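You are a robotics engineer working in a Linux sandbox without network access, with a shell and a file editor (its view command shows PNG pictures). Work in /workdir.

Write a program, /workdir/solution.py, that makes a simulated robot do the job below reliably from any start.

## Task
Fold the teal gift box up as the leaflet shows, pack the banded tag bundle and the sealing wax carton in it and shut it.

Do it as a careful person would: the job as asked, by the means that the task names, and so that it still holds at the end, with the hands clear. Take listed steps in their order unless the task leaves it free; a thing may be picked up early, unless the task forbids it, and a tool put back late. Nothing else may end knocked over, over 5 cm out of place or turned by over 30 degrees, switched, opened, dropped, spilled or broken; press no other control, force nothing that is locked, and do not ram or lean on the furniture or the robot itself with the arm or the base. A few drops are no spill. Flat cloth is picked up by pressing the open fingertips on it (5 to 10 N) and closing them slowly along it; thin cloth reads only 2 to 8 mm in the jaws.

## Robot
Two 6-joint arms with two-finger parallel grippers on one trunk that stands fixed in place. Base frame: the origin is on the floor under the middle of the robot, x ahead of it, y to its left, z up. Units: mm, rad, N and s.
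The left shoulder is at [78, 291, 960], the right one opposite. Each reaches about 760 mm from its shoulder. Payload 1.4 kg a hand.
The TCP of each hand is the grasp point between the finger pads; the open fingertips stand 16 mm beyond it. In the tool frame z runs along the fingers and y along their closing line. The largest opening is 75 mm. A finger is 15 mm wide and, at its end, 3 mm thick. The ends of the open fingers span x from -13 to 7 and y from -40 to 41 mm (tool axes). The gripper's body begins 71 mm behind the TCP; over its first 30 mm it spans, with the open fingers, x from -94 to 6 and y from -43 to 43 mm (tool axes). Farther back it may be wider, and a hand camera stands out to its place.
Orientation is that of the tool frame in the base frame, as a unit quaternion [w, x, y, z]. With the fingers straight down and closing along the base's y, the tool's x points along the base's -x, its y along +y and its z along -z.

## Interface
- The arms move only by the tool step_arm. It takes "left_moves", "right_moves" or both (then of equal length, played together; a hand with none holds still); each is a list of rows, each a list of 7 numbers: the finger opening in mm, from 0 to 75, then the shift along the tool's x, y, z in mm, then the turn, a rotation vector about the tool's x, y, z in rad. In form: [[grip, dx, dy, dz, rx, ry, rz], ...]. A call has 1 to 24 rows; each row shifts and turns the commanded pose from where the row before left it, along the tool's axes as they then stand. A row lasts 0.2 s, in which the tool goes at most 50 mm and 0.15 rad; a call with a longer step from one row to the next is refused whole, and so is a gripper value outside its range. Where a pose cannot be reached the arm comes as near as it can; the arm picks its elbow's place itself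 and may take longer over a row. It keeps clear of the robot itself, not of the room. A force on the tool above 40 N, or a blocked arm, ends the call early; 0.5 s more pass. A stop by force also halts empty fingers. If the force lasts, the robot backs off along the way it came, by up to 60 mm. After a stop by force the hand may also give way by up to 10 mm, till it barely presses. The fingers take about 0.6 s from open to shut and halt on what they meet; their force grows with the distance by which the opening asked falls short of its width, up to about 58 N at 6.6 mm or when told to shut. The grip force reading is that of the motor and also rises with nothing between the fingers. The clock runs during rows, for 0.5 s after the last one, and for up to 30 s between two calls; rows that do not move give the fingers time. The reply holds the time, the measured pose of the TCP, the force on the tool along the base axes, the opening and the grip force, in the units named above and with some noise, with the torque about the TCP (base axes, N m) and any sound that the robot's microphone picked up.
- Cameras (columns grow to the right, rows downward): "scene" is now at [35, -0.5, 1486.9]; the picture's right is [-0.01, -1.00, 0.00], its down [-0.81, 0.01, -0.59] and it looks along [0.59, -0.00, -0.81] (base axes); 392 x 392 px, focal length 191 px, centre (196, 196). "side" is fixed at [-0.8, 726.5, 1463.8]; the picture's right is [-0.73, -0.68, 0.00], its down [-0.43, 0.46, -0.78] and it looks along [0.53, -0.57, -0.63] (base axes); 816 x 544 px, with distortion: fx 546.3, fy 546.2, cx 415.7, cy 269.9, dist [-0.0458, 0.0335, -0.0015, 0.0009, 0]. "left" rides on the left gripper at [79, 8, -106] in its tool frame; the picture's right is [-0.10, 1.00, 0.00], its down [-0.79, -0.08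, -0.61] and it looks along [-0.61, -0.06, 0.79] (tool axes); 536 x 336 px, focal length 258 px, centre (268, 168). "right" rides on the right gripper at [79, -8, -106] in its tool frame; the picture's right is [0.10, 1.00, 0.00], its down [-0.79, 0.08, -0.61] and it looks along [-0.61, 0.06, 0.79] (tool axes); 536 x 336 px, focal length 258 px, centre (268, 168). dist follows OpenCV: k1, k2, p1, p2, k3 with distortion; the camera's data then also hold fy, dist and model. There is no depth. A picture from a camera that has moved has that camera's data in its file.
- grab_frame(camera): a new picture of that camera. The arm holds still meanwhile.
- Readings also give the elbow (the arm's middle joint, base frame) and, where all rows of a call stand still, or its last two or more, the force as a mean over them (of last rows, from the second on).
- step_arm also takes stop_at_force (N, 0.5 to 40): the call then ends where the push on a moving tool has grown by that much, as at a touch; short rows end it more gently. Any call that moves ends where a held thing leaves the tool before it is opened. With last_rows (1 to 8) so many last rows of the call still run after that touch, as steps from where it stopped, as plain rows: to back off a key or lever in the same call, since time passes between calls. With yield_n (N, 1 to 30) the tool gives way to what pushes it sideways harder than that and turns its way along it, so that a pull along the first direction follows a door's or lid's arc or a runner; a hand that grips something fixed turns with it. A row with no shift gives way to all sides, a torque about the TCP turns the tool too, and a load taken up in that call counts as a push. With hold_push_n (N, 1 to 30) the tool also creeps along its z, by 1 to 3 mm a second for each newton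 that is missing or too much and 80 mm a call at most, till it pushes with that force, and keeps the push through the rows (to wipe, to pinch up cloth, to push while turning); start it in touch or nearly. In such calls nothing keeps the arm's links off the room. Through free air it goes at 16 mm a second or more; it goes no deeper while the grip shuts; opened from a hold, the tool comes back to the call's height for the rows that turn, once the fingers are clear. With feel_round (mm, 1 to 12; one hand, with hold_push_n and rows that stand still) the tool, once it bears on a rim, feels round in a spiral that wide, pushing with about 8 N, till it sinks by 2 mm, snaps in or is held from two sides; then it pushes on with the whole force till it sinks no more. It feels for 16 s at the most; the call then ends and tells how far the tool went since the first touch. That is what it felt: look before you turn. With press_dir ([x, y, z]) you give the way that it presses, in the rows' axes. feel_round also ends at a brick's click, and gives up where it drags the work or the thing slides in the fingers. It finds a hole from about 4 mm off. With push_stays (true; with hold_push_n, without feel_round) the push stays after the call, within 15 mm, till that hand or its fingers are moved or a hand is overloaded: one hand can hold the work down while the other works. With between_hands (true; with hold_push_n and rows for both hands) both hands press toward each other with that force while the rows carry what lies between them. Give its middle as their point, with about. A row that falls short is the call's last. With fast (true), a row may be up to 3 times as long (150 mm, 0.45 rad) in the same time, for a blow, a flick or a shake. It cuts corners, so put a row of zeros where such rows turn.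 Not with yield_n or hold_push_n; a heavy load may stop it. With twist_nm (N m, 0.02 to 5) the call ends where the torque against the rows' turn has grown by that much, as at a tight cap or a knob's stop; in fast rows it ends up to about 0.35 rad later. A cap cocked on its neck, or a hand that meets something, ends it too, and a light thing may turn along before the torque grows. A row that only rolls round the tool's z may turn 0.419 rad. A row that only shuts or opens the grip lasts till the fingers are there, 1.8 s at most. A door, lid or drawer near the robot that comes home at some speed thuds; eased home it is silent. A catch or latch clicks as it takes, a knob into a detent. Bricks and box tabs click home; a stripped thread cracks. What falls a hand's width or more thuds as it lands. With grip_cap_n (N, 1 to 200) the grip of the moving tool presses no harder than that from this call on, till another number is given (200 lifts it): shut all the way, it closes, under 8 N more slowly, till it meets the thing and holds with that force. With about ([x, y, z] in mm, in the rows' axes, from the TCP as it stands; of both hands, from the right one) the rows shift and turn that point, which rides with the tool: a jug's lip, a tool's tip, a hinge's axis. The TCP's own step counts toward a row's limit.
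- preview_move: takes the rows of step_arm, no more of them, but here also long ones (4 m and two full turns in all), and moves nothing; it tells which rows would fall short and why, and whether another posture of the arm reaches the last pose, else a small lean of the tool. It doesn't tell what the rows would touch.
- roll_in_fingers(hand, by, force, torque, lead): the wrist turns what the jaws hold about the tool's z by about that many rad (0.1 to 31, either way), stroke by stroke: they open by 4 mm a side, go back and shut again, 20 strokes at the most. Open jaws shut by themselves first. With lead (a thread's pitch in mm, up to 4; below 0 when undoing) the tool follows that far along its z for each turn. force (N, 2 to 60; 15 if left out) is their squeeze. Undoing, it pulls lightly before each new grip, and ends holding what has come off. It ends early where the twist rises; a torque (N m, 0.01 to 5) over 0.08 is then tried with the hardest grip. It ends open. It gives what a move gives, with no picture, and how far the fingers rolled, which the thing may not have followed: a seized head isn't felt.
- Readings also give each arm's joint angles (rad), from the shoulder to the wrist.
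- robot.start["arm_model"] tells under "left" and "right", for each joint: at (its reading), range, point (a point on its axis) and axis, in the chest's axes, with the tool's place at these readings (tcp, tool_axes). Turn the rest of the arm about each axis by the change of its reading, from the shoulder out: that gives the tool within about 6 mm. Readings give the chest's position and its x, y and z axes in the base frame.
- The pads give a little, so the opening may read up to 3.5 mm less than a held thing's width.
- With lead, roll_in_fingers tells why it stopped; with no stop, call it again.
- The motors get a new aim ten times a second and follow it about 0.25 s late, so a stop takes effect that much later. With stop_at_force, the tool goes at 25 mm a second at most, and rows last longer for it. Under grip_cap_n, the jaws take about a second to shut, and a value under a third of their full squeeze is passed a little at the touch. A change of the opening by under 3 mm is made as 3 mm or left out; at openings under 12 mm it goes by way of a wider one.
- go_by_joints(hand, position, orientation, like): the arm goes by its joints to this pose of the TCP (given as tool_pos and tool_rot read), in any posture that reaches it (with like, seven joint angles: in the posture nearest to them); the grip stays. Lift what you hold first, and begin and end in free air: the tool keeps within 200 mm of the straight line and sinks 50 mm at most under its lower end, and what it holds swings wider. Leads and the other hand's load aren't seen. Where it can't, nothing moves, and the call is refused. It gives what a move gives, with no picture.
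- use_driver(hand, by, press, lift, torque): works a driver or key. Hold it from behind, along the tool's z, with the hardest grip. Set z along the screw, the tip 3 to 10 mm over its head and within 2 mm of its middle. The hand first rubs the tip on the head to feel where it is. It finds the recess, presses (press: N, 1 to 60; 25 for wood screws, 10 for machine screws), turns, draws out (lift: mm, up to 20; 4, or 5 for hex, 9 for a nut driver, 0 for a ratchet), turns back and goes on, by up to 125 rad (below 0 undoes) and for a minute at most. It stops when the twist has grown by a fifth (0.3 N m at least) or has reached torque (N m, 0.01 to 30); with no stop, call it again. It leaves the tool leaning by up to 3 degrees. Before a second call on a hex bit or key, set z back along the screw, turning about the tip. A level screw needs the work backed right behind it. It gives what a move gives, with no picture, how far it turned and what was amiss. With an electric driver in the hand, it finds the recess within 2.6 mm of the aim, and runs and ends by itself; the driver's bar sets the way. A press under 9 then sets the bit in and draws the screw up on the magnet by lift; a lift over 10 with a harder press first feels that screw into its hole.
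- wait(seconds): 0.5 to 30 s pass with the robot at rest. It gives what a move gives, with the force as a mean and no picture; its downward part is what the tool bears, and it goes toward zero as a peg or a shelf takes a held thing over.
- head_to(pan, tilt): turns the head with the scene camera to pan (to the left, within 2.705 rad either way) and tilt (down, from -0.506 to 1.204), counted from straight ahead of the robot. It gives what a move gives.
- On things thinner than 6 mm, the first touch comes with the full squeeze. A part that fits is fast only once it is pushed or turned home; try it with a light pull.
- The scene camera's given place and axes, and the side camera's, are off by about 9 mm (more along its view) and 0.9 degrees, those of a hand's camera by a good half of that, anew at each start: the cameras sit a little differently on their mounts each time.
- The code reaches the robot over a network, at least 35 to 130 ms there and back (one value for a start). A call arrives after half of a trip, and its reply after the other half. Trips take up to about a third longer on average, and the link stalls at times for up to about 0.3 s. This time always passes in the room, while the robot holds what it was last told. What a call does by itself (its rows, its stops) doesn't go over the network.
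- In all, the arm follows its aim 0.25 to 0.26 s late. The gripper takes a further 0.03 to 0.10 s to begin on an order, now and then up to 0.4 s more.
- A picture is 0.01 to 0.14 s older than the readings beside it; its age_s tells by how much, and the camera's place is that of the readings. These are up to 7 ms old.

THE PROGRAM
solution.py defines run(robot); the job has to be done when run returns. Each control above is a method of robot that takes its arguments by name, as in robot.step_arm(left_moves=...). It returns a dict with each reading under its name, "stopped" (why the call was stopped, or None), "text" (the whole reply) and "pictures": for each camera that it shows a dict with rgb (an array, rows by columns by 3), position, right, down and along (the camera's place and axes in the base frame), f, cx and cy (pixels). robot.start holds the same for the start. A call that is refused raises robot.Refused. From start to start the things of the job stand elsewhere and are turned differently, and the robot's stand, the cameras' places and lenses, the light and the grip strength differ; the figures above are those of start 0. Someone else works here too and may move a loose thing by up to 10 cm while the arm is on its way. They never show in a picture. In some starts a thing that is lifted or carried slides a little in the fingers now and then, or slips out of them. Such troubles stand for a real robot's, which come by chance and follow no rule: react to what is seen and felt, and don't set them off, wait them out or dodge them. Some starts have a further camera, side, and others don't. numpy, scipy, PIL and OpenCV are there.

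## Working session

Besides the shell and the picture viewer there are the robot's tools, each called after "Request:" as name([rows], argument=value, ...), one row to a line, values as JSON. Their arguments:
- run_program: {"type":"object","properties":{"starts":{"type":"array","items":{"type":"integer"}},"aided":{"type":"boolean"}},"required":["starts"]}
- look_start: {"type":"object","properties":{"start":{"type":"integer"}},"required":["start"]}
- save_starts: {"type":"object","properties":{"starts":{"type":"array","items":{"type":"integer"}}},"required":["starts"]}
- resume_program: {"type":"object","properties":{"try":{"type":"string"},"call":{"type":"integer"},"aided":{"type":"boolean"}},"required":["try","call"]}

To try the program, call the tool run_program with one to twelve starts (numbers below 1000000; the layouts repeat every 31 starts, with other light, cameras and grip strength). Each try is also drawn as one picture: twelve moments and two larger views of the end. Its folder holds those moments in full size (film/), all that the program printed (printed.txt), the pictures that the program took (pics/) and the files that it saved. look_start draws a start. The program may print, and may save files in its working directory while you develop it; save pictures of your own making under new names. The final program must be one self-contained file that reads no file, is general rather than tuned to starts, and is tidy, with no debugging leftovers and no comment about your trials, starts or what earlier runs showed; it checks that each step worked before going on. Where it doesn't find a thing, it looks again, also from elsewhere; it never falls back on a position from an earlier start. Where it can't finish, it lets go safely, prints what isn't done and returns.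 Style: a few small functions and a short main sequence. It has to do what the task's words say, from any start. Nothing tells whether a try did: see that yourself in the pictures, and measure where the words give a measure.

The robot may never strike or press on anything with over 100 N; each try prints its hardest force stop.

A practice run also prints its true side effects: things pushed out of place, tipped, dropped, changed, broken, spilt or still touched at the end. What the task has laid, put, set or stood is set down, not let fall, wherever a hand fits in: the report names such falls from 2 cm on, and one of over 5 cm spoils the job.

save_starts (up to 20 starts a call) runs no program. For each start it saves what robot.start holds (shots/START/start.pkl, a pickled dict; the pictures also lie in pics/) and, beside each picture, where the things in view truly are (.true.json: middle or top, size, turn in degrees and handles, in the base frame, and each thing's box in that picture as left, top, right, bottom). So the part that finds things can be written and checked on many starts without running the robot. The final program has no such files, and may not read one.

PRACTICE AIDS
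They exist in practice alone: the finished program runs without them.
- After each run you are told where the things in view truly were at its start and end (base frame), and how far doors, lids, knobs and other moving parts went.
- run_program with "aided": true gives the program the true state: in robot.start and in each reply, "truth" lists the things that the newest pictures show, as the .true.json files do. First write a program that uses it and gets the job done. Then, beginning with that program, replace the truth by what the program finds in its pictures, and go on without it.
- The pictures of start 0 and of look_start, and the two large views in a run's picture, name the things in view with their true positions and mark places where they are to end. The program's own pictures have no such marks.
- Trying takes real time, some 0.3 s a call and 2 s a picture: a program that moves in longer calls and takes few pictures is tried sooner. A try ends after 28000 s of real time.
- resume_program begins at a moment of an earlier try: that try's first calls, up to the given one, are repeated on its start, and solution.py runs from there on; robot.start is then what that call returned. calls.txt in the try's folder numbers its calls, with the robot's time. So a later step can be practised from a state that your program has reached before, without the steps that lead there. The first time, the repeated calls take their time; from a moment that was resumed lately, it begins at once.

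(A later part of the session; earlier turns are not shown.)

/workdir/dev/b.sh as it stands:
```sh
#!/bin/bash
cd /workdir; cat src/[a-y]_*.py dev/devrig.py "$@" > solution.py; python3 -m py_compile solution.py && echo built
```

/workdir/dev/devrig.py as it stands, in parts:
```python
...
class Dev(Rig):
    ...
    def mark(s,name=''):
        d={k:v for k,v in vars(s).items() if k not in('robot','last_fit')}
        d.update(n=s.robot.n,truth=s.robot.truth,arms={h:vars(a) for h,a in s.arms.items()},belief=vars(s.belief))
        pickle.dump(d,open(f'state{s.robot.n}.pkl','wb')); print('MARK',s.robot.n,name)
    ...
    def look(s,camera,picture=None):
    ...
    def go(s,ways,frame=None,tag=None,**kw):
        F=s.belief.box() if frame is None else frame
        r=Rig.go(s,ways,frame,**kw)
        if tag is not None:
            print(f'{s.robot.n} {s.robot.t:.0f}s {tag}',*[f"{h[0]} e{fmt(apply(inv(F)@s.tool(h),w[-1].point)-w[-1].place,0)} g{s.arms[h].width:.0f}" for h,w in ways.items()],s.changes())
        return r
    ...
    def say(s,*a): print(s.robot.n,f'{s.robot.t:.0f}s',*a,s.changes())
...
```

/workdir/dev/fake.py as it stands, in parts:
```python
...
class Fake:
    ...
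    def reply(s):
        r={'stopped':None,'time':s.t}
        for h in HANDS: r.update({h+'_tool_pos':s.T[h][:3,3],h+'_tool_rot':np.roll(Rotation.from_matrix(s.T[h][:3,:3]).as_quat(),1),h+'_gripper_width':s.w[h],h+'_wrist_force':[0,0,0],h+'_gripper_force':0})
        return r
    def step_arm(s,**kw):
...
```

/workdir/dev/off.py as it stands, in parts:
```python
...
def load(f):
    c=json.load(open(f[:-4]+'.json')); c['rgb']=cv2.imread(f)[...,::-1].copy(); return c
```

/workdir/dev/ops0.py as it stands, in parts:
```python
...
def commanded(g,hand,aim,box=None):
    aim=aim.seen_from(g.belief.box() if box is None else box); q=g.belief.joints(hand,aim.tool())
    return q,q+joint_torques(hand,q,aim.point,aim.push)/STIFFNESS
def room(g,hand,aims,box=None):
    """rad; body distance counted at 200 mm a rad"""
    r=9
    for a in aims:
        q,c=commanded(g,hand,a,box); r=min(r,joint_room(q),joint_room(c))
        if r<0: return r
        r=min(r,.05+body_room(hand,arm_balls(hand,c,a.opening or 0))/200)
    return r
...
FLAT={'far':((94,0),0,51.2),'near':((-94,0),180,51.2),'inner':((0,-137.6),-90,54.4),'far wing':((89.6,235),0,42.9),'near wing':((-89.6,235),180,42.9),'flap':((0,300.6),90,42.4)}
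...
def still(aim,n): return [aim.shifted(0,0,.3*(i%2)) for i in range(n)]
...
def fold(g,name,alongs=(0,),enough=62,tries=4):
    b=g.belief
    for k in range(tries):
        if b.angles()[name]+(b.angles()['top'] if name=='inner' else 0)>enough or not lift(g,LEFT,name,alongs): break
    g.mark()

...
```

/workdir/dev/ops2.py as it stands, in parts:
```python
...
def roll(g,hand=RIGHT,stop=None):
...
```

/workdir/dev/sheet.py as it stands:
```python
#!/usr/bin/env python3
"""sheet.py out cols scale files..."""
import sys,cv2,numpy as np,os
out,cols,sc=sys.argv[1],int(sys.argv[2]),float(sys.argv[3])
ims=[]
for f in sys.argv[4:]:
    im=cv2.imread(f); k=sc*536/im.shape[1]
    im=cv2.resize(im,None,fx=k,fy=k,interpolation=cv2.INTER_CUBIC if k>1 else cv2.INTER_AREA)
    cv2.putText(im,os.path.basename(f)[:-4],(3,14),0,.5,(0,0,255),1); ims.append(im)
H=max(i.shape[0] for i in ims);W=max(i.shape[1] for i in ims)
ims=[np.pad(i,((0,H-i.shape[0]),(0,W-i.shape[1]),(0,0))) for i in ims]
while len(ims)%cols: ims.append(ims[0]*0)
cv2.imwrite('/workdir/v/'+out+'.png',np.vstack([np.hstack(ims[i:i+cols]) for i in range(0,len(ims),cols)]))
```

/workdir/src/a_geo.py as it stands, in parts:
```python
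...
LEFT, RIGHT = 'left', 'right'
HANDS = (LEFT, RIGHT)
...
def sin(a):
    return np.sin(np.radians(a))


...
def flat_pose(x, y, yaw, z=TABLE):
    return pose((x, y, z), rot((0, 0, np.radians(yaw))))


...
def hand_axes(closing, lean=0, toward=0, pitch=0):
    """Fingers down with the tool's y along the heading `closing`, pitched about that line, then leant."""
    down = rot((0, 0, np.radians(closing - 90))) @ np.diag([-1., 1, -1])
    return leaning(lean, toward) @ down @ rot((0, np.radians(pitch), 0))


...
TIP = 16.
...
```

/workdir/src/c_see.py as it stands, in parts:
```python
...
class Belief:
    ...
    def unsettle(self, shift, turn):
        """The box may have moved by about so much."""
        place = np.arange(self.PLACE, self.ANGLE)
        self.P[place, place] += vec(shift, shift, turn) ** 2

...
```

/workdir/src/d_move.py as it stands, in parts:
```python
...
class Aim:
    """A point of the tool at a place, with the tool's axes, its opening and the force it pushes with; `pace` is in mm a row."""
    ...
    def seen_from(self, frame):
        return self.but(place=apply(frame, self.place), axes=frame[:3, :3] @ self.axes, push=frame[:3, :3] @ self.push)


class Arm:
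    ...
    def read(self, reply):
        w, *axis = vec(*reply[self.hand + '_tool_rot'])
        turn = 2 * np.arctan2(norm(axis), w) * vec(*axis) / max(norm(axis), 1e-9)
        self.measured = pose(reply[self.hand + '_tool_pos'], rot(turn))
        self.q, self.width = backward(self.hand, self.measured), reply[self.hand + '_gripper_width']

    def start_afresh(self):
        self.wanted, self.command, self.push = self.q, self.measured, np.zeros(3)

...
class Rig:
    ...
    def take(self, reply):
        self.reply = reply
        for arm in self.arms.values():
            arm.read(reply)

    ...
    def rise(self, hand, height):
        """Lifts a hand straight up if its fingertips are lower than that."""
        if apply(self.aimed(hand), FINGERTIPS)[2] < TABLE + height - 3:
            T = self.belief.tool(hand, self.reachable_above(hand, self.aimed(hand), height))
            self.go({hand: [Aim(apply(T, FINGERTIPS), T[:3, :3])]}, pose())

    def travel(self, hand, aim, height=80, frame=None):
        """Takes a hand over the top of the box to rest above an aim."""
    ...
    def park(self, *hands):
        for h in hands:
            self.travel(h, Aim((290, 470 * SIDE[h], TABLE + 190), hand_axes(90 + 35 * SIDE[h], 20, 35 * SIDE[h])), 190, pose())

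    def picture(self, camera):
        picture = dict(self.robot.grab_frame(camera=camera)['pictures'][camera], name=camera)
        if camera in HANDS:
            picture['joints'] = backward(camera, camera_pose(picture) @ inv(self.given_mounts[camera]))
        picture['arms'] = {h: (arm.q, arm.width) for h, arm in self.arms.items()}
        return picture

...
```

View /workdir/v/a.png

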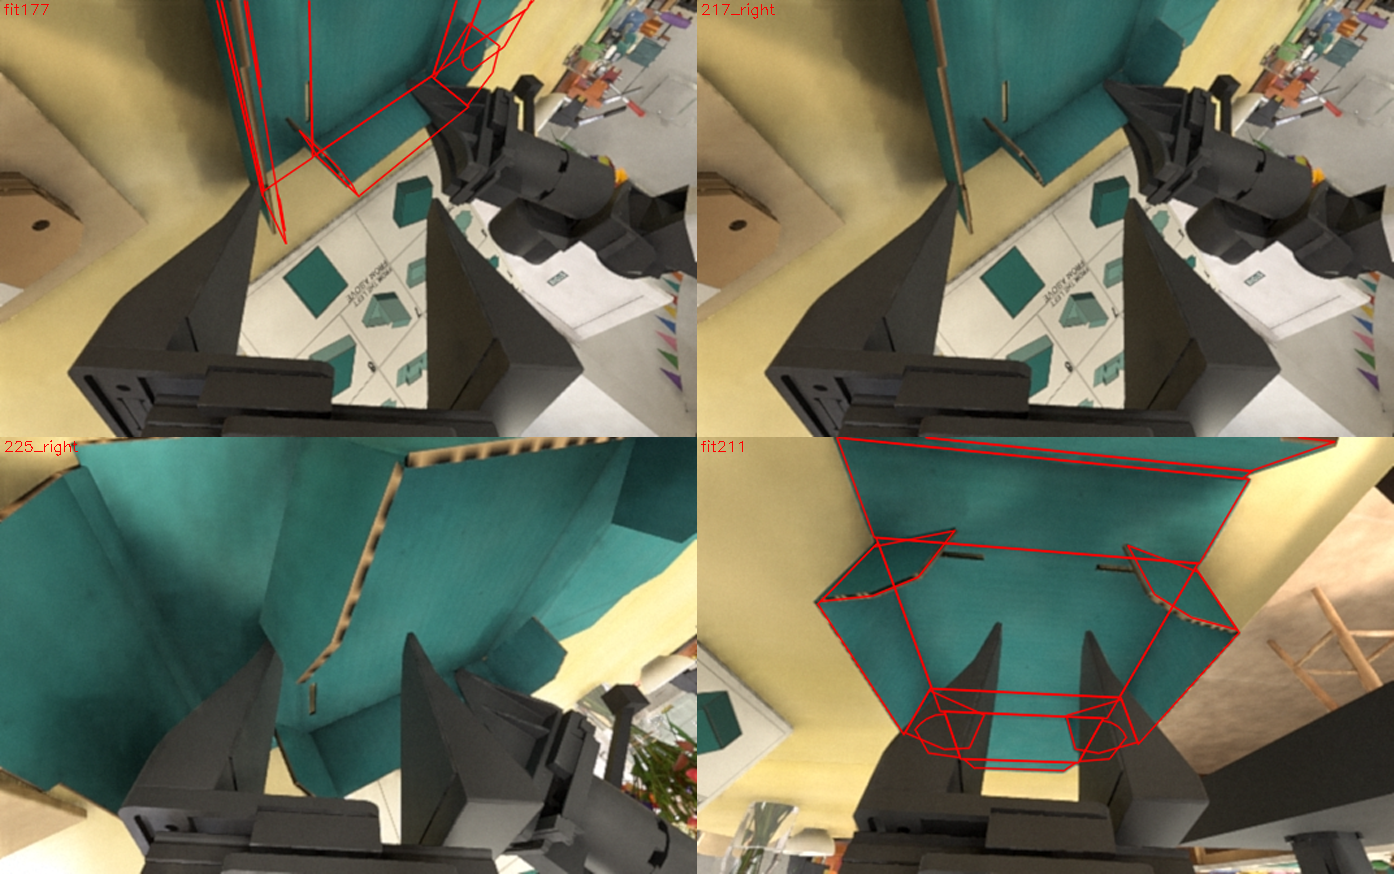

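```bash
cd /workdir
for r in 027 028 029 030 031 032 033; do ls -d runs/${r}_*; ls runs/${r}_*/ | grep state | tr '\n' ' '; tail -1 runs/${r}_*/calls.txt; done; cat dev/raw.py; cat runs/033_start12/printed.txt | tail -20; cat dev/fake.py dev/o.py
```

```text
runs/027_start12
state199.pkl state213.pkl 213 431.9 s grab_frame
runs/028_start12
state210.pkl state225.pkl 225 433.3 s grab_frame
runs/029_start12
state210.pkl state226.pkl 226 434.9 s grab_frame
runs/030_start12
state210.pkl state229.pkl 229 440.7 s grab_frame
runs/031_start12
228 441.4 s grab_frame
runs/032_start12
239 457.7 s grab_frame
runs/033_start12
237 452.2 s grab_frame
import numpy as np
from scipy.spatial.transform import Rotation as Ro
def run(robot):
    last={}
    def st(tag,rows,**kw):
        r=robot.step_arm(right_moves=rows,**kw); t={x['name'].replace('teal gift box ',''):x.get('now') for x in r['truth']}; last['r']=r
        print(tag,r['right_gripper_width'],r['right_gripper_force'],r['right_wrist_force'],r['right_tool_pos'],[t.get(n) for n in('front wall','wall top','inner wall')],[k for k in r if not k.startswith(('left_','right_'))][3:],len(r['text']))
        return r
    def world(w,d,n): return [[w,*map(float,Ro.from_quat(np.roll(last['r']['right_tool_rot'],-1)).inv().apply(d)/n),0,0,0]]*n
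    robot.grab_frame(camera='right')
    r=st('full',[[0,0,0,0,0,0,0]]*8,grip_cap_n=200)
    r=st('wiggle',[[0,0,0,0,a,0,0] for a in(.06,.06,-.06,-.06,-.06,-.06,.06,.06)]); print(r['text'])
    p=np.array(r['right_tool_pos'])
    st('open',[[30,0,0,0,0,0,0]]*3+world(30,np.array([0,0,90.]),3)+[[30,0,0,0,0,0,-.39]]*4)
    for i in range(2): st('centre',world(30,p+(0,0,65)-last['r']['right_tool_pos'],2))
    robot.grab_frame(camera='right')
    st('press',world(30,np.array([0,0,-45.]),8)); robot.grab_frame(camera='right')
    st('press',world(30,np.array([0,0,-35.]),5)); robot.grab_frame(camera='right')
    st('rise',world(30,np.array([0,0,90.]),3)); robot.grab_frame(camera='right'); robot.grab_frame(camera='left')
left_elbow: [222.9, 287.1, 1181.1]
right_tool_pos: [416.0, 89.7, 773.8]
right_tool_rot: [0.18, -0.073, 0.981, 0.006]
right_wrist_force: [-6.7, -8.6, 3.5]
right_wrist_torque: [-0.42, -0.67, 0.15]
right_gripper_width: 8.8
right_gripper_force: 48.9
right_joint angles: [0.857, 1.084, 0.0, 0.998, 0.791, 1.815, 0.675]
right_elbow: [226.1, -108.9, 1084.0]
right joints allow a turn about the tool's z of: [1.222, -2.793]
chest position: [-0.3, -0.0, 960.1]
chest axes: [[1.0, 0.0, 0.0003], [0.0, 1.0, 0.0001], [-0.0003, -0.0001, 1.0]]
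head pan, tilt: [-0.052, 1.007]
stops so far: 9, the hardest at 41 N
open 30.0 0.0 [-4.2, -5.8, -1.5] [411.2, 84.7, 844.4] [89.7, 75.0, 103.9] ["right joints allow a turn about the tool's z of", 'chest position', 'chest axes', 'head pan, tilt', 'stops so far', 'truth', 'pictures'] 882
centre 30.0 0.2 [-7.0, -10.4, -0.4] [415.9, 91.2, 850.0] [89.7, 75.0, 103.9] ["right joints allow a turn about the tool's z of", 'chest position', 'chest axes', 'head pan, tilt', 'stops so far', 'truth', 'pictures'] 885
centre 30.0 0.0 [-0.7, -1.2, 1.2] [415.4, 89.8, 839.7] [89.7, 75.0, 103.9] ["right joints allow a turn about the tool's z of", 'chest position', 'chest axes', 'head pan, tilt', 'stops so far', 'truth', 'pictures'] 882
press 30.0 0.0 [0.9, 4.6, 11.6] [416.0, 89.6, 826.0] [90.1, 80.5, 98.6] ["right joints allow a turn about the tool's z of", 'chest position', 'chest axes', 'head pan, tilt', 'heard', 'stops so far', 'truth', 'pictures'] 900
press 30.0 0.3 [-6.0, -1.8, 20.1] [414.9, 90.6, 824.4] [90.5, 83.9, 95.3] ["right joints allow a turn about the tool's z of", 'chest position', 'chest axes', 'head pan, tilt', 'stops so far', 'truth', 'pictures'] 883
rise 30.0 0.0 [-6.0, -8.1, -0.3] [418.3, 88.4, 847.3] [89.5, 84.2, 95.0] ["right joints allow a turn about the tool's z of", 'chest position', 'chest axes', 'head pan, tilt', 'stops so far', 'truth', 'pictures'] 884
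"""A kinematic stand-in for the robot: checks that a script runs and stays in reach."""
import sys,pickle,os
src=open('/workdir/solution.py').read(); exec(compile(src,'solution.py','exec'))
from scipy.spatial.transform import Rotation
class Fake:
    class Refused(Exception): pass
    def __init__(s,start):
        s.start=dict(pickle.load(open(f'/workdir/shots/{start}/start.pkl','rb')))
        import json,glob
        s.start['truth']=json.load(open(glob.glob(f'/workdir/shots/{start}/pics/*scene*true.json')[0]))['things']
        s.T={h:pose(s.start[h+'_tool_pos'],Rotation.from_quat(np.roll(s.start[h+'_tool_rot'],-1)).as_matrix()) for h in HANDS}; s.w={h:75 for h in HANDS}; s.t=0
    def reply(s):
        r={'stopped':None,'time':s.t}
        for h in HANDS: r.update({h+'_tool_pos':s.T[h][:3,3],h+'_tool_rot':np.roll(Rotation.from_matrix(s.T[h][:3,:3]).as_quat(),1),h+'_gripper_width':s.w[h],h+'_wrist_force':[0,0,0],h+'_gripper_force':0})
        return r
    def step_arm(s,**kw):
        for h in HANDS:
            for row in kw.get(h+'_moves',[]):
                k=3 if kw.get('fast') else 1
                assert norm(row[1:4])<=50*k and norm(row[4:])<=.15*k and 0<=row[0]<=75,row
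                s.T[h]=s.T[h]@nudge(vec(*row[1:])); s.w[h]=row[0]
        s.t+=.5+.2*max(len(kw.get(h+'_moves',[])) for h in HANDS)
        G=gap(*[arm_balls(h,backward(h,s.T[h]),s.w[h]) for h in HANDS])
        if G<45: print('   GAP',round(G))
        return s.reply()
    def wait(s,seconds): s.t+=seconds; return s.reply()
    def head_to(s,**k): return s.reply()
    def grab_frame(s,camera): return {'pictures':s.start['pictures']}
def nolook(s,camera,picture=None): return True
Dev.look=nolook
os.makedirs('/tmp/fake_start%s'%sys.argv[1],exist_ok=True); os.chdir('/tmp/fake_start%s'%sys.argv[1])
f=Fake(int(sys.argv[1])%31)
if STATE:
    d=pickle.load(open(STATE,'rb')); f.T={h:d['arms'][h]['command'] for h in HANDS}; f.start['truth']=[]
run(f)
import sys,json,glob
for _f in sorted(glob.glob('/workdir/src/[a-y]_*.py'))+['/workdir/dev/devrig.py']: exec(compile(open(_f).read(),_f,'exec'))
np.set_printoptions(linewidth=200,suppress=True,precision=2)
```

```bash
cd /workdir; cat runs/022_start43/printed.txt | cut -c1-200 | tail -40; cat runs/023_start12/printed.txt | cut -c1-200 | head -40; python3 - <<'E'
import pickle
L=pickle.load(open('/workdir/v/layouts.pkl','rb'))
print(type(L)); 
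for k in (L if isinstance(L,dict) else range(len(L))):
    print(k,str(L[k])[:260])
    if k>2: break
E
```

```text
MARK 13 
23 40s far wing (0, 0, 1, 32, 60) w67 g59/12 F26 a0 | tilt g23/0 F4 a18 | over g0/31 F9 a18 fw=15 box[434 182 6]
28 54s far wing (0, 0, 1, 32, 60) w66 g65/10 F26 a16 | tilt g36/12 F8 a51 fw=31 box[428 179 9]
34 72s far wing (0, 0, 1, 32, 60) w62 g51/10 F25 a46 | tilt g7/1 F4 a111 | over g10/38 F22 a134 fw=76 box[435 178 11]
MARK 34 
43 91s flap (0, 0, 0, 32, 60) w66 g66/13 F26 a0 | tilt g35/0 F9 a22 flap=22 box[437 167 11]
48 105s flap (0, 0, 0, 32, 60) w64 g64/15 F26 a23 | tilt g34/9 F8 a61 flap=37 box[440 150 11]
   !53 stopp: stopped in row 13 (left hand): the force on the tool passed its limit at 40 N (the readings are
54 123s flap (0, 0, 0, 32, 60) w59 g27/11 F26 a85 | tilt g2/24 F3 a121 | over g3/36 F10 a145 flap=82 box[436 145 10]
MARK 54 
real 626
   !69 stopp: stopped in row 12 (left hand): the force on the tool passed its limit at 41 N (the readings are
  70 look l 13/84 BAD d[0.0 0.0 0.0]
70 159s near (0, 30, 0, 38, 52) w36 g10/27 F28 a78 | over g2/34 F13 a138 near=87 nbe=-3 box[419 191 7]
MARK 70 
79 181s far (0, 0, 1, 38, 52) w70 g10/30 F26 a85 | over g8/32 F18 a130 near=77 nbe=-1 far=73
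MARK 79 
plan far back ear l (60, 0, 0) r0.24 c19 st12 | hold [0 0] (60, 30, 0) r0.20 c33 | gap 66
   !83 stopp: stopped in row 7 (right hand): the arm was blocked (hand on something outside); the commanded p
86 196s far back ear l e[9 -7 6] g0 far=70 fbe=137
87 198s held l e[9 -7 6] g0 
88 200s back l e[0 -1 5] g0 fbe=75
90 201s 
plan near back ear l (90, 30, -50) r0.21 c19 st9 | hold [0 0] (-60, 30, 0) r0.20 c29 | gap 107
   !94 stopp: stopped in row 7 (right hand): the arm was blocked (hand on something outside); the commanded p
97 217s near back ear l e[-8 -3 -0] g0 near=71 nbe=134
98 219s held l e[-8 -3 -0] g0 
99 221s back l e[-2 -1 0] g0 nbe=73
101 222s 
MARK 101 
plan far front ear r (-30, 45, 0) r0.21 c17 st16 | hold [0 0] (60, 20, 0) r0.44 c38 | gap 70
108 234s far front ear r e[-2 -1 5] g0 ffe=119
109 236s held r e[-2 -1 5] g0 
110 238s back r e[-6 -6 0] g0 ffe=64
112 239s 
plan near front ear r (-90, 45, 50) r0.38 c21 st11 | hold [0 0] (0, 0, 0) r0.50 c46 | gap 61
119 252s near front ear r e[-11 -6 -2] g0 near=68 nfe=125 box[413 190 8]
120 254s held r e[-11 -6 -2] g0 
121 256s back r e[-9 -8 -1] g0 nfe=68
123 258s 
MARK 123 
real 680
<class 'dict'>
0 {'box': (488.0, 198.0, -12.0), 'edge': (362, np.float64(-0.04999999999999982)), 'items': (array([ 687., -248.]), array([ 644., -157.])), 'yaws': (28.0, 21.0), 'leaf': np.float64(742.0)}
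1 {'box': (469.0, 169.0, -18.0), 'edge': (290, np.float64(-0.06999999999999984)), 'items': (array([564., -96.]), array([ 494., -167.])), 'yaws': (139.0, 132.0), 'leaf': np.float64(704.0)}
2 {'box': (399.0, 111.0, 20.0), 'edge': (238, np.float64(-0.04999999999999982)), 'items': (array([ 461., -191.]), array([ 453., -291.])), 'yaws': (178.0, 171.0), 'leaf': np.float64(534.0)}
3 {'box': (408.0, 242.0, 26.0), 'edge': (230, np.float64(-0.029999999999999805)), 'items': (array([ 555., -130.]), array([ 495., -210.])), 'yaws': (146.0, 139.0), 'leaf': np.float64(532.0)}
```

```bash
cd /workdir; cat > dev/ops3.py <<'E'

def resync(g):
    for h in HANDS:
        w=g.robot.start[h+'_gripper_width']
        g.take(g.robot.step_arm(**{h+'_moves':[[min(75,max(w+12,30)),0,0,-6,0,0,0]]*12},stop_at_force=.5,grip_cap_n=200))
        g.arms[h].start_afresh(); g.arms[h].opening=g.arms[h].width; g.arms[h].bias*=0
def over_aims(name,along,pitch,flip,tilt=30,x=-40,P=20):
    origin,out,L=FLAT[name]; F=flat_pose(*origin,out,0); dz=7.5*abs(sin(pitch)); s=-1 if flip else 1
    def at(z,w,push=0,pace=30,lean=tilt,x=x): return Aim((x,along,z+dz),hand_axes(180*flip,lean,0,pitch*s),w,(0,-s*w/2,TIP),(0,0,-push),pace).seen_from(F)
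    return dict(above=at(45,75),land=[at(10,75),at(2,75,6,6),at(2,75,P)],close=[at(2,w,P) for w in(65,55,45,38,31,25)],
        more=[at(2,w,P) for w in(20,15,11,8)],free=[at(3,30,10),at(3,50,5),at(4,75),at(45,75)])
def overfold(g,name,hand=LEFT,alongs=(0,)):
    c=[]
    for along,pitch,flip in product(alongs,(0,10,-10,20,-20,30,-30),(0,1)):
        A=over_aims(name,along,pitch,flip); r=room(g,hand,[A['above'],A['land'][-1],A['more'][-1]])
        c.append((min(r,.15)-abs(pitch)*.003+.03*(abs(g.arms[hand].q-commanded(g,hand,A['above'])[0]).max()<.5),along,pitch,flip))
    A=over_aims(name,*max(c)[1:]); g.travel(hand,A['above']); g.go({hand:[A['above']]}); g.look(hand)
    g.go({hand:A['land']},tag='land',grip_cap_n=200)
    g.go({hand:A['close']},tag='close'); g.picture(hand); g.say(g.reply[hand+'_gripper_force'])
    g.go({hand:A['more']+still(A['more'][-1],12)},tag='more'); g.picture(hand); g.say(g.reply[hand+'_gripper_force'])
    g.go({hand:A['free']}); g.belief.unsettle(3,1.5); g.look(hand); g.say()
E
cat > dev/x1.py <<'E'
STATE='/workdir/runs/030_start12/state229.pkl'
def main(g):
    g.robot.n=237; g.take(g.robot.start); resync(g)
    for h in HANDS: g.rise(h,90)
    g.park(*HANDS); g.look('scene'); g.say(); g.look(LEFT)
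    fold(g,'far wing'); overfold(g,'far wing'); g.mark()
    fold(g,'flap'); overfold(g,'flap'); g.mark()
E
dev/b.sh dev/ops0.py dev/ops1.py dev/ops2.py dev/ops3.py dev/x1.py; python3 dev/fake.py 12 2>&1 | tail -30
```

```text
built
241 11s 
246 20s far wing (0, 0, 1, 34, 52) w67 g0/0 F0 a1 
251 33s far wing (0, 0, 1, 46, 52) w68 g0/0 F0 a1 | over g0/0 F0 a1 
MARK 251 
255 38s land l e[-75 -6 -48] g75 
256 40s close l e[-71 -7 -44] g25 
257 40s 0 
258 43s more l e[-72 -8 -45] g8 
259 43s 0 
260 45s 
MARK 260 
266 55s flap (0, 0, 0, 34, 52) w67 g0/0 F0 a0 
271 68s flap (0, 0, 0, 46, 52) w67 g0/0 F0 a0 | over g0/0 F0 a0 
MARK 271 
275 72s land l e[-17 -26 -46] g75 
276 74s close l e[-11 -30 -49] g25 
277 74s 0 
278 78s more l e[-9 -32 -49] g8 
279 78s 0 
280 80s 
MARK 280 
real 1
```

Request:
resume_program(try="033_start12", call=237, aided=true)

```text
start 12: the program ran to its end; ended at 567 s after 59 calls; force stops 0; side effects: none; picture: runs/035_start12/film.png
truly, at the start (base frame, mm): teal gift box middle [427.0, 179.0, 751.0], turned 8.0 degrees; banded tag bundle middle [447.0, -126.0, 764.0], turned 102.0 degrees; teal gift box inside top [426.0, 181.0, 753.0], turned 8.0 degrees; sealing wax carton middle [348.0, -142.0, 764.0], turned 95.0 degrees; teal gift box left side middle [308.0, 161.0, 751.0], turned to 0.0 degrees (shut 90.0, open 0.0); teal gift box left front ear middle [325.0, 50.0, 751.0], turned to -0.0 degrees (shut 90.0, open 0.0); teal gift box left back ear middle [292.0, 272.0, 751.0], turned to 0.0 degrees (shut 90.0, open 0.0); teal gift box front wall middle [443.0, 68.0, 751.0], turned to -0.0 degrees (shut 90.0, open 0.0); teal gift box back wall middle [410.0, 290.0, 751.0], turned to 0.0 degrees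 (shut 90.0, open 0.0); teal gift box wall top middle [447.0, 39.0, 751.0], turned to -0.0 degrees (shut 90.0, open 0.0); teal gift box inner wall middle [452.0, 11.0, 751.0], turned to 0.0 degrees (shut 90.0, open 0.0); teal gift box left lid wing middle [286.0, 383.0, 751.0], turned to 0.0 degrees (shut 90.0, open 0.0); teal gift box right side middle [545.0, 196.0, 751.0], turned to 0.0 degrees (shut 90.0, open 0.0); teal gift box lid middle [395.0, 396.0, 751.0], turned to 0.0 degrees (shut 90.0, open 0.0); teal gift box right front ear middle [561.0, 85.0, 751.0], turned to -0.0 degrees (shut 90.0, open 0.0); teal gift box right back ear middle [529.0, 307.0, 751.0], turned to 0.0 degrees (shut 90.0, open 0.0)
truly, at the end (base frame, mm): teal gift box middle [412.0, 178.0, 752.0], turned 9.0 degrees; banded tag bundle middle [447.0, -126.0, 764.0], turned 102.0 degrees; teal gift box inside top [412.0, 180.0, 753.0], turned 9.0 degrees; sealing wax carton middle [348.0, -142.0, 764.0], turned 95.0 degrees; teal gift box lid flap middle [366.0, 477.0, 773.0], turned to 84.8 degrees (shut 90.0, open 0.0); teal gift box lid middle [379.0, 395.0, 751.0], turned to 0.1 degrees (shut 90.0, open 0.0); teal gift box right lid wing middle [469.0, 412.0, 771.0], turned to 83.2 degrees (shut 90.0, open 0.0); teal gift box left lid wing middle [270.0, 381.0, 752.0], turned to 0.2 degrees (shut 90.0, open 0.0); teal gift box back wall middle [395.0, 289.0, 752.0], turned to -0.1 degrees (shut 90.0, open 0.0); teal gift box left back ear middle [332.0, 259.0, 778.0], turned to 71.8 degrees (shut 90.0, open 0.0); teal gift box right back ear middle [465.0, 279.0, 778.0], turned to 73.3 degrees (shut 90.0, open 0.0); teal gift box left side middle [319.0, 164.0, 777.0], turned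 to 88.9 degrees (shut 90.0, open 0.0); teal gift box right side middle [506.0, 192.0, 777.0], turned to 88.9 degrees (shut 90.0, open 0.0); teal gift box wall top middle [425.0, 96.0, 803.0], turned to 84.1 degrees (shut 90.0, open 0.0); teal gift box front wall middle [425.0, 92.0, 777.0], turned to 89.5 degrees (shut 90.0, open 0.0); small order board middle [398.0, -134.0, 753.0], turned 99.0 degrees
truly, parts that move: teal gift box left side turns from 90 (shut) to 0 (open) degrees: 0 at the start, 0 to 89 on the way, 88.9 at the end; teal gift box left front ear turns from 90 (shut) to 0 (open) degrees: -0 at the start, -0 to 90.7 on the way, 89.6 at the end; teal gift box left back ear turns from 90 (shut) to 0 (open) degrees: 0 at the start, 0 to 71.9 on the way, 71.8 at the end; teal gift box front wall turns from 90 (shut) to 0 (open) degrees: -0 at the start, -0 to 90.5 on the way, 89.5 at the end; teal gift box back wall turns from 90 (shut) to 0 (open) degrees: 0 at the start, -0.1 to 0 on the way, -0.1 at the end; teal gift box wall top turns from 90 (shut) to 0 (open) degrees: -0 at the start, -0 to 84.2 on the way, 84.1 at the end; teal gift box inner wall turns from 90 (shut) to 0 (open) degrees: 0 at the start, 0 to 108.2 on the way, 95 at the end; teal gift box left lid wing turns from 90 (shut) to 0 (open) degrees: 0 at the start, 0 to 0.2 on the way, 0.2 at the end
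   !238 stopp: stopped in row 1 (left hand): the force on the tool changed by as much as was asked; the comman
   !239 stopp: stopped in row 1 (right hand): the force on the tool changed by as much as was asked; the comma
244 462s near=89 nfe=90 front=90 top=84 inner=95 far=89
253 479s far wing (0, 0, 1, 34, 52) w67 g59/13 F24 a1 | tilt g34/0 F4 a20 fw=20 box[415 177 9]
259 500s far wing (0, 0, 1, 46, 52) w67 g66/15 F23 a21 | tilt g15/2 F7 a110 | over g2/36 F18 a138 fw=78 box[416 173 9]
MARK 259 
264 506s land l e[-10 1 -3] g74 
265 508s close l e[-3 2 -3] g26 fw=139
266 508s 1.2 
267 512s more l e[4 1 5] g8 fw=146
268 512s 27.8 
270 514s fw=84
MARK 270 
279 532s flap (0, 0, 0, 34, 52) w67 g66/14 F24 a0 | tilt g41/0 F6 a22 flap=22
285 553s flap (0, 0, 0, 46, 52) w66 g66/16 F26 a22 | tilt g2/55 F7 a135 | over g2/34 F12 a143 flap=80 box[412 180 9]
MARK 285 
290 559s land l e[-0 -4 -2] g74 
291 561s close l e[1 3 -2] g25 flap=132
292 561s 0.2 
293 565s more l e[1 9 4] g9 flap=148
294 565s 34.1 
296 567s flap=85
MARK 296 
real 536
```

```bash
cd /workdir/runs/035_start12; ls pics | grep png | tr '\n' ' '; python3 ../../dev/sheet.py a 3 1.0 $(ls pics/*left.png | sed -n '5,8p;12,15p') fit296.png
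```

```text
284_left.png 292_scene.png 293_left.png 296_left.png 301_left.png 308_left.png 312_left.png 315_left.png 317_left.png 320_left.png 324_left.png 329_left.png 336_left.png 340_left.png 343_left.png 345_left.png 347_left.png 
```

View /workdir/v/a.png

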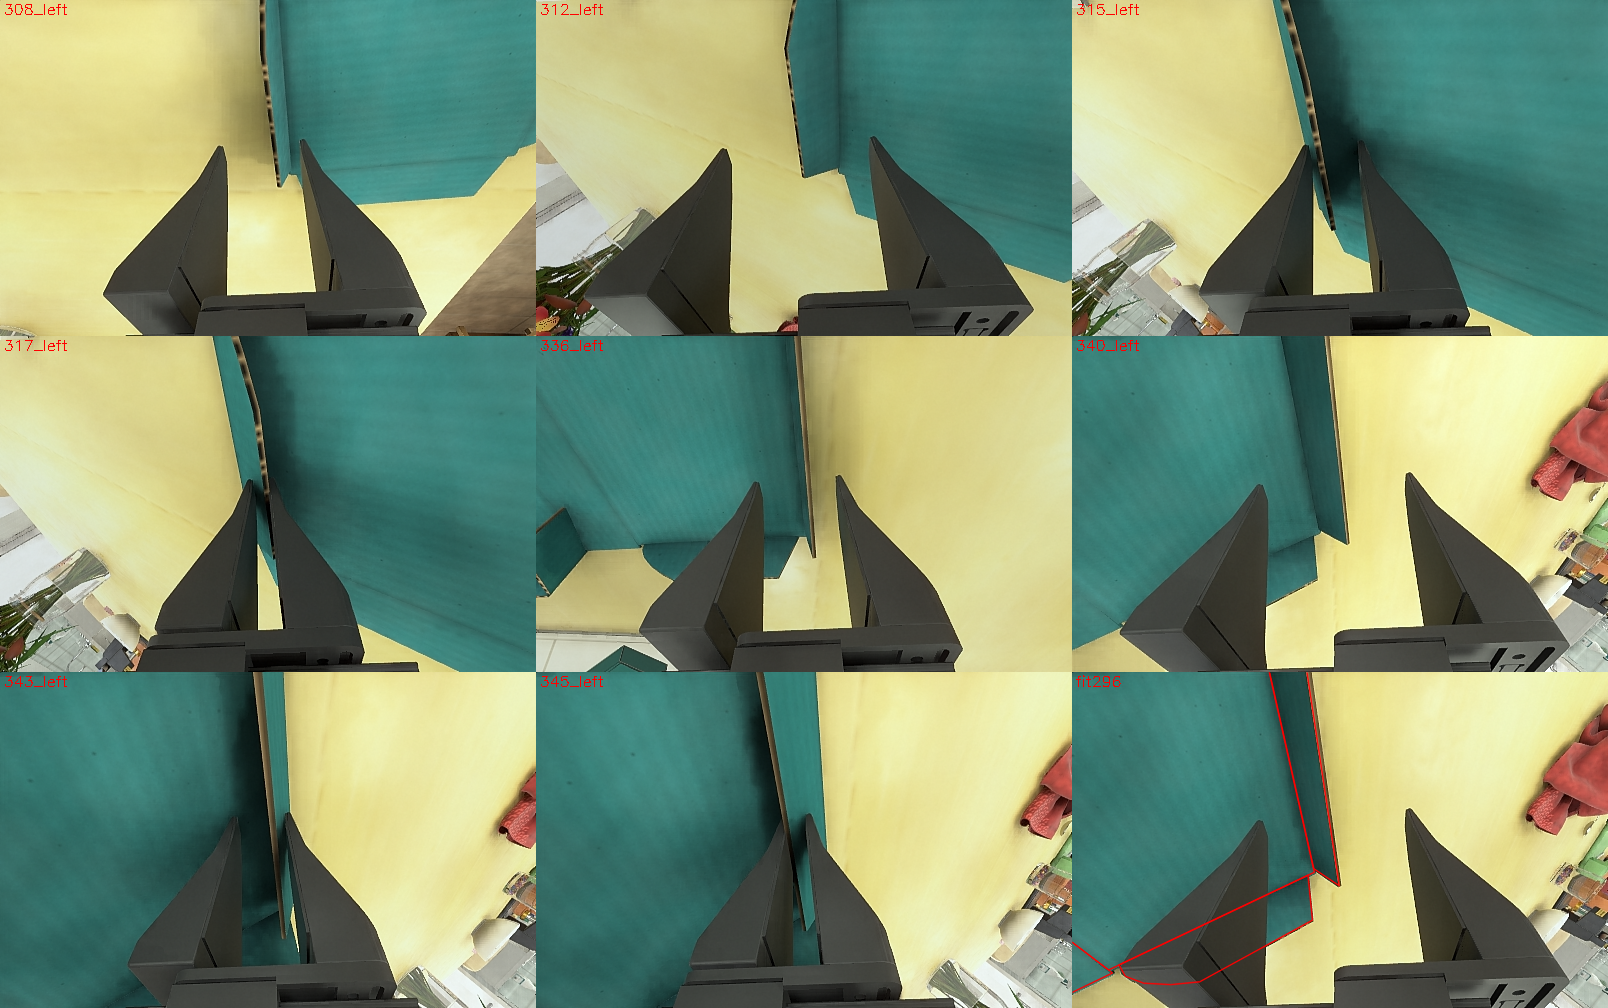

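```bash
cd /workdir
python3 - <<'E'
s=open('/workdir/dev/ops3.py').read()
i=s.index('def over_aims')
s=s[:i]+'''def over_aims(name,along,pitch,flip,last=14,P=27):
    origin,out,L=FLAT[name]; F=flat_pose(*origin,out,0); dz=7.5*abs(sin(pitch)); s=-1 if flip else 1; x=-L/2-26.5
    def at(z,w,lean,push=0,pace=30,dx=0): return Aim((x+dx,along,z+dz),hand_axes(180*flip,lean,0,pitch*s),w,(0,-s*w/2,TIP),(0,0,-push),pace).seen_from(F)
    return dict(above=at(60,75,10,dx=12),land=[at(12,75,10,dx=10),at(8,75,10),at(2,75,10,6,6),at(2,75,10,P*.8)],
        close=[at(2,w,t,P) for w,t in((72,16),(68,22),(63,26),(58,29),(52,31),(46,33),(40,33),(35,32))],
        more=[at(2,w,t,P) for w,t in((31,28),(27,24),(25,last))],free=[at(3,35,30,12),at(3,55,28,5),at(4,75,15),at(8,75,12,dx=6),at(60,75,10,dx=10)])
def overfold(g,name,hand=LEFT,alongs=(0,),last=14):
    c=[]
    for along,pitch,flip in product(alongs,(0,10,-10,20,-20,30,-30),(0,1)):
        A=over_aims(name,along,pitch,flip,last); r=room(g,hand,[A['above'],A['land'][-1],A['close'][-1],A['more'][-1]])
        c.append((min(r,.15)-abs(pitch)*.003+.03*(abs(g.arms[hand].q-commanded(g,hand,A['above'])[0]).max()<.5),along,pitch,flip))
    print(name,max(c)); A=over_aims(name,*max(c)[1:],last); g.travel(hand,A['above']); g.go({hand:[A['above']]}); g.look(hand)
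    g.go({hand:A['land']},tag='land',grip_cap_n=200)
    g.go({hand:A['close']},tag='close'); g.picture(hand); g.say(g.reply[hand+'_gripper_force'])
    g.go({hand:A['more']+still(A['more'][-1],12)},tag='more'); g.picture(hand); g.say(g.reply[hand+'_gripper_force'])
    g.go({hand:A['free']}); g.belief.unsettle(3,1.5); g.look(hand); g.say()
'''
open('/workdir/dev/ops3.py','w').write(s)
E
cat > dev/x1.py <<'E'
STATE='/workdir/runs/023_start12/state79.pkl'
def main(g):
    overfold(g,'far',last=20); g.mark(); overfold(g,'near',last=20); g.mark()
E
dev/b.sh dev/ops0.py dev/ops1.py dev/ops2.py dev/ops3.py dev/x1.py; python3 dev/fake.py 12 2>&1 | grep -v ' l e'| tail -30
```

```text
built
far (np.float64(0.1604061599103037), 0, 0, 1)
85 7s 0 
87 11s 0 
88 14s 
MARK 88 
near (np.float64(0.15), 0, 0, 1)
94 23s 0 
96 26s 0 
97 29s 
MARK 97 
real 0
```

Request:
resume_program(try="023_start12", call=79, aided=true)

```text
start 12: the program ran to its end; ended at 213 s after 22 calls; force stops 2, the hardest at 41 N; side effects: none; picture: runs/036_start12/film.png
truly, at the start (base frame, mm): teal gift box middle [427.0, 179.0, 751.0], turned 8.0 degrees; banded tag bundle middle [447.0, -126.0, 764.0], turned 102.0 degrees; teal gift box inside top [426.0, 181.0, 753.0], turned 8.0 degrees; sealing wax carton middle [348.0, -142.0, 764.0], turned 95.0 degrees; teal gift box left side middle [308.0, 161.0, 751.0], turned to 0.0 degrees (shut 90.0, open 0.0); teal gift box left front ear middle [325.0, 50.0, 751.0], turned to -0.0 degrees (shut 90.0, open 0.0); teal gift box left back ear middle [292.0, 272.0, 751.0], turned to 0.0 degrees (shut 90.0, open 0.0); teal gift box front wall middle [443.0, 68.0, 751.0], turned to -0.0 degrees (shut 90.0, open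 0.0); teal gift box back wall middle [410.0, 290.0, 751.0], turned to 0.0 degrees (shut 90.0, open 0.0); teal gift box wall top middle [447.0, 39.0, 751.0], turned to -0.0 degrees (shut 90.0, open 0.0); teal gift box inner wall middle [452.0, 11.0, 751.0], turned to 0.0 degrees (shut 90.0, open 0.0); teal gift box left lid wing middle [286.0, 383.0, 751.0], turned to 0.0 degrees (shut 90.0, open 0.0); teal gift box right side middle [545.0, 196.0, 751.0], turned to 0.0 degrees (shut 90.0, open 0.0); teal gift box lid middle [395.0, 396.0, 751.0], turned to 0.0 degrees (shut 90.0, open 0.0); teal gift box right front ear middle [561.0, 85.0, 751.0], turned to -0.0 degrees (shut 90.0, open 0.0); teal gift box right back ear middle [529.0, 307.0, 751.0], turned to 0.0 degrees (shut 90.0, open 0.0)
truly, at the end (base frame, mm): teal gift box middle [407.0, 190.0, 752.0], turned 8.0 degrees; banded tag bundle middle [447.0, -126.0, 764.0], turned 102.0 degrees; teal gift box inside top [407.0, 192.0, 753.0], turned 8.0 degrees; sealing wax carton middle [348.0, -142.0, 764.0], turned 95.0 degrees; teal gift box left side middle [310.0, 176.0, 777.0], turned to 80.5 degrees (shut 90.0, open 0.0); teal gift box left front ear middle [326.0, 65.0, 777.0], turned to -0.2 degrees (shut 90.0, open 0.0); teal gift box left back ear middle [293.0, 286.0, 776.0], turned to -1.8 degrees (shut 90.0, open 0.0); teal gift box front wall middle [423.0, 79.0, 752.0], turned to 0.1 degrees (shut 90.0, open 0.0); teal gift box back wall middle [391.0, 301.0, 752.0], turned to -0.0 degrees (shut 90.0, open 0.0); teal gift box wall top middle [427.0, 50.0, 752.0], turned to -0.0 degrees (shut 90.0, open 0.0); teal gift box right side middle [504.0, 204.0, 777.0], turned to 81.1 degrees (shut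 90.0, open 0.0); teal gift box inner wall middle [431.0, 22.0, 752.0], turned to -0.0 degrees (shut 90.0, open 0.0); teal gift box right front ear middle [520.0, 92.0, 777.0], turned to -0.1 degrees (shut 90.0, open 0.0); teal gift box right back ear middle [488.0, 314.0, 777.0], turned to -0.0 degrees (shut 90.0, open 0.0); teal gift box left lid wing middle [267.0, 395.0, 752.0], turned to 0.1 degrees (shut 90.0, open 0.0); teal gift box lid middle [376.0, 407.0, 751.0], turned to -0.0 degrees (shut 90.0, open 0.0)
truly, parts that move: teal gift box left side turns from 90 (shut) to 0 (open) degrees: 0 at the start, 0 to 138 on the way, 80.5 at the end; teal gift box left front ear turns from 90 (shut) to 0 (open) degrees: -0 at the start, -7.1 to 0.1 on the way, -0.2 at the end; teal gift box left back ear turns from 90 (shut) to 0 (open) degrees: 0 at the start, -14.5 to 0.3 on the way, -1.8 at the end; teal gift box front wall turns from 90 (shut) to 0 (open) degrees: -0 at the start, -0.2 to 0.5 on the way, 0.1 at the end; teal gift box back wall turns from 90 (shut) to 0 (open) degrees: 0 at the start, 0 to 3.2 on the way, -0 at the end; teal gift box wall top turns from 90 (shut) to 0 (open) degrees: -0 at the start, -0.1 to -0 on the way, -0 at the end; teal gift box inner wall turns from 90 (shut) to 0 (open) degrees: 0 at the start, 0 to 0 on the way, -0 at the end; teal gift box left lid wing turns from 90 (shut) to 0 (open) degrees: 0 at the start, 0 to 0.1 on the way, 0.1 at the end
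far (np.float64(0.1604061599103037), 0, 0, 1)
84 187s land l e[-7 5 -4] g75 box[416 190 8]
85 190s close l e[-5 5 -2] g35 far=137 ffe=-6 fbe=-6
86 190s 2.9 
87 194s more l e[9 4 -3] g26 far=139 ffe=-9 fbe=-9
88 194s 2.9 
90 197s far=81 ffe=-0 fbe=-0 box[405 188 8]
MARK 90 
near (np.float64(0.15), 0, 0, 1)
95 205s land l e[-5 -3 -3] g74 
96 207s close l e[-4 -4 -3] g34 near=130
97 207s 0.0 
98 210s more l e[-14 -3 -3] g25 near=138 nfe=-7 nbe=-8
99 210s 5.0 
101 213s near=80 nfe=-0 nbe=-2
MARK 101 
real 141
```

```bash
cd /workdir
cat > dev/x1.py <<'E'
STATE='/workdir/runs/035_start12/state296.pkl'
def main(g):
    overfold(g,'flap',last=12); g.mark(); overfold(g,'far wing',last=14); g.mark()
E
dev/b.sh dev/ops0.py dev/ops1.py dev/ops2.py dev/ops3.py dev/x1.py
```

```text
built
```

Request:
resume_program(try="035_start12", call=296, aided=true)

```text
start 12: the program ran to its end; ended at 597 s after 22 calls; force stops 0; side effects: none; picture: runs/037_start12/film.png
truly, at the start (base frame, mm): teal gift box middle [427.0, 179.0, 751.0], turned 8.0 degrees; banded tag bundle middle [447.0, -126.0, 764.0], turned 102.0 degrees; teal gift box inside top [426.0, 181.0, 753.0], turned 8.0 degrees; sealing wax carton middle [348.0, -142.0, 764.0], turned 95.0 degrees; teal gift box left side middle [308.0, 161.0, 751.0], turned to 0.0 degrees (shut 90.0, open 0.0); teal gift box left front ear middle [325.0, 50.0, 751.0], turned to -0.0 degrees (shut 90.0, open 0.0); teal gift box left back ear middle [292.0, 272.0, 751.0], turned to 0.0 degrees (shut 90.0, open 0.0); teal gift box front wall middle [443.0, 68.0, 751.0], turned to -0.0 degrees (shut 90.0, open 0.0); teal gift box back wall middle [410.0, 290.0, 751.0], turned to 0.0 degrees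 (shut 90.0, open 0.0); teal gift box wall top middle [447.0, 39.0, 751.0], turned to -0.0 degrees (shut 90.0, open 0.0); teal gift box inner wall middle [452.0, 11.0, 751.0], turned to 0.0 degrees (shut 90.0, open 0.0); teal gift box left lid wing middle [286.0, 383.0, 751.0], turned to 0.0 degrees (shut 90.0, open 0.0); teal gift box right side middle [545.0, 196.0, 751.0], turned to 0.0 degrees (shut 90.0, open 0.0); teal gift box lid middle [395.0, 396.0, 751.0], turned to 0.0 degrees (shut 90.0, open 0.0); teal gift box right front ear middle [561.0, 85.0, 751.0], turned to -0.0 degrees (shut 90.0, open 0.0); teal gift box right back ear middle [529.0, 307.0, 751.0], turned to 0.0 degrees (shut 90.0, open 0.0)
truly, at the end (base frame, mm): teal gift box middle [412.0, 179.0, 752.0], turned 9.0 degrees; banded tag bundle middle [447.0, -126.0, 764.0], turned 102.0 degrees; teal gift box inside top [412.0, 180.0, 753.0], turned 9.0 degrees; sealing wax carton middle [348.0, -142.0, 764.0], turned 95.0 degrees; teal gift box right lid wing middle [465.0, 412.0, 771.0], turned to 96.4 degrees (shut 90.0, open 0.0); teal gift box lid middle [379.0, 395.0, 751.0], turned to 0.0 degrees (shut 90.0, open 0.0); teal gift box lid flap middle [367.0, 475.0, 773.0], turned to 92.5 degrees (shut 90.0, open 0.0); teal gift box right back ear middle [465.0, 279.0, 778.0], turned to 73.3 degrees (shut 90.0, open 0.0); teal gift box back wall middle [395.0, 290.0, 752.0], turned to -0.0 degrees (shut 90.0, open 0.0); teal gift box left lid wing middle [271.0, 382.0, 752.0], turned to 0.2 degrees (shut 90.0, open 0.0); teal gift box left back ear middle [332.0, 259.0, 778.0], turned to 71.8 degrees (shut 90.0, open 0.0); teal gift box right side middle [506.0, 193.0, 777.0], turned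 to 88.9 degrees (shut 90.0, open 0.0); teal gift box left side middle [319.0, 164.0, 777.0], turned to 88.9 degrees (shut 90.0, open 0.0); teal gift box wall top middle [425.0, 96.0, 803.0], turned to 84.1 degrees (shut 90.0, open 0.0); teal gift box front wall middle [426.0, 93.0, 777.0], turned to 89.5 degrees (shut 90.0, open 0.0); leaflet middle [759.0, 169.0, 883.0], turned -90.0 degrees
truly, parts that move: teal gift box left side turns from 90 (shut) to 0 (open) degrees: 0 at the start, 0 to 89 on the way, 88.9 at the end; teal gift box left front ear turns from 90 (shut) to 0 (open) degrees: -0 at the start, -0 to 89.6 on the way, 89.6 at the end; teal gift box left back ear turns from 90 (shut) to 0 (open) degrees: 0 at the start, 0 to 71.9 on the way, 71.8 at the end; teal gift box front wall turns from 90 (shut) to 0 (open) degrees: -0 at the start, -0 to 89.5 on the way, 89.5 at the end; teal gift box back wall turns from 90 (shut) to 0 (open) degrees: 0 at the start, -0.1 to 0 on the way, -0 at the end; teal gift box wall top turns from 90 (shut) to 0 (open) degrees: -0 at the start, -0 to 84.2 on the way, 84.1 at the end; teal gift box inner wall turns from 90 (shut) to 0 (open) degrees: 0 at the start, 0 to 95 on the way, 95 at the end; teal gift box left lid wing turns from 90 (shut) to 0 (open) degrees: 0 at the start, 0 to 0.2 on the way, 0.2 at the end
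flap (np.float64(0.18), 0, 0, 0)
301 572s land l e[0 -1 -3] g74 
302 574s close l e[0 -2 -3] g34 flap=135
303 574s 0.0 
304 578s more l e[-0 2 -2] g26 flap=162
305 578s 0.1 
307 581s flap=94
MARK 307 
far wing (np.float64(0.15), 0, 0, 1)
312 588s land l e[-8 -0 -4] g74 
313 590s close l e[-9 -1 -3] g34 fw=142
314 590s 0.0 
315 594s more l e[-9 -3 -4] g25 fw=168
316 594s 0.1 
318 597s fw=96
MARK 318 
real 141
```

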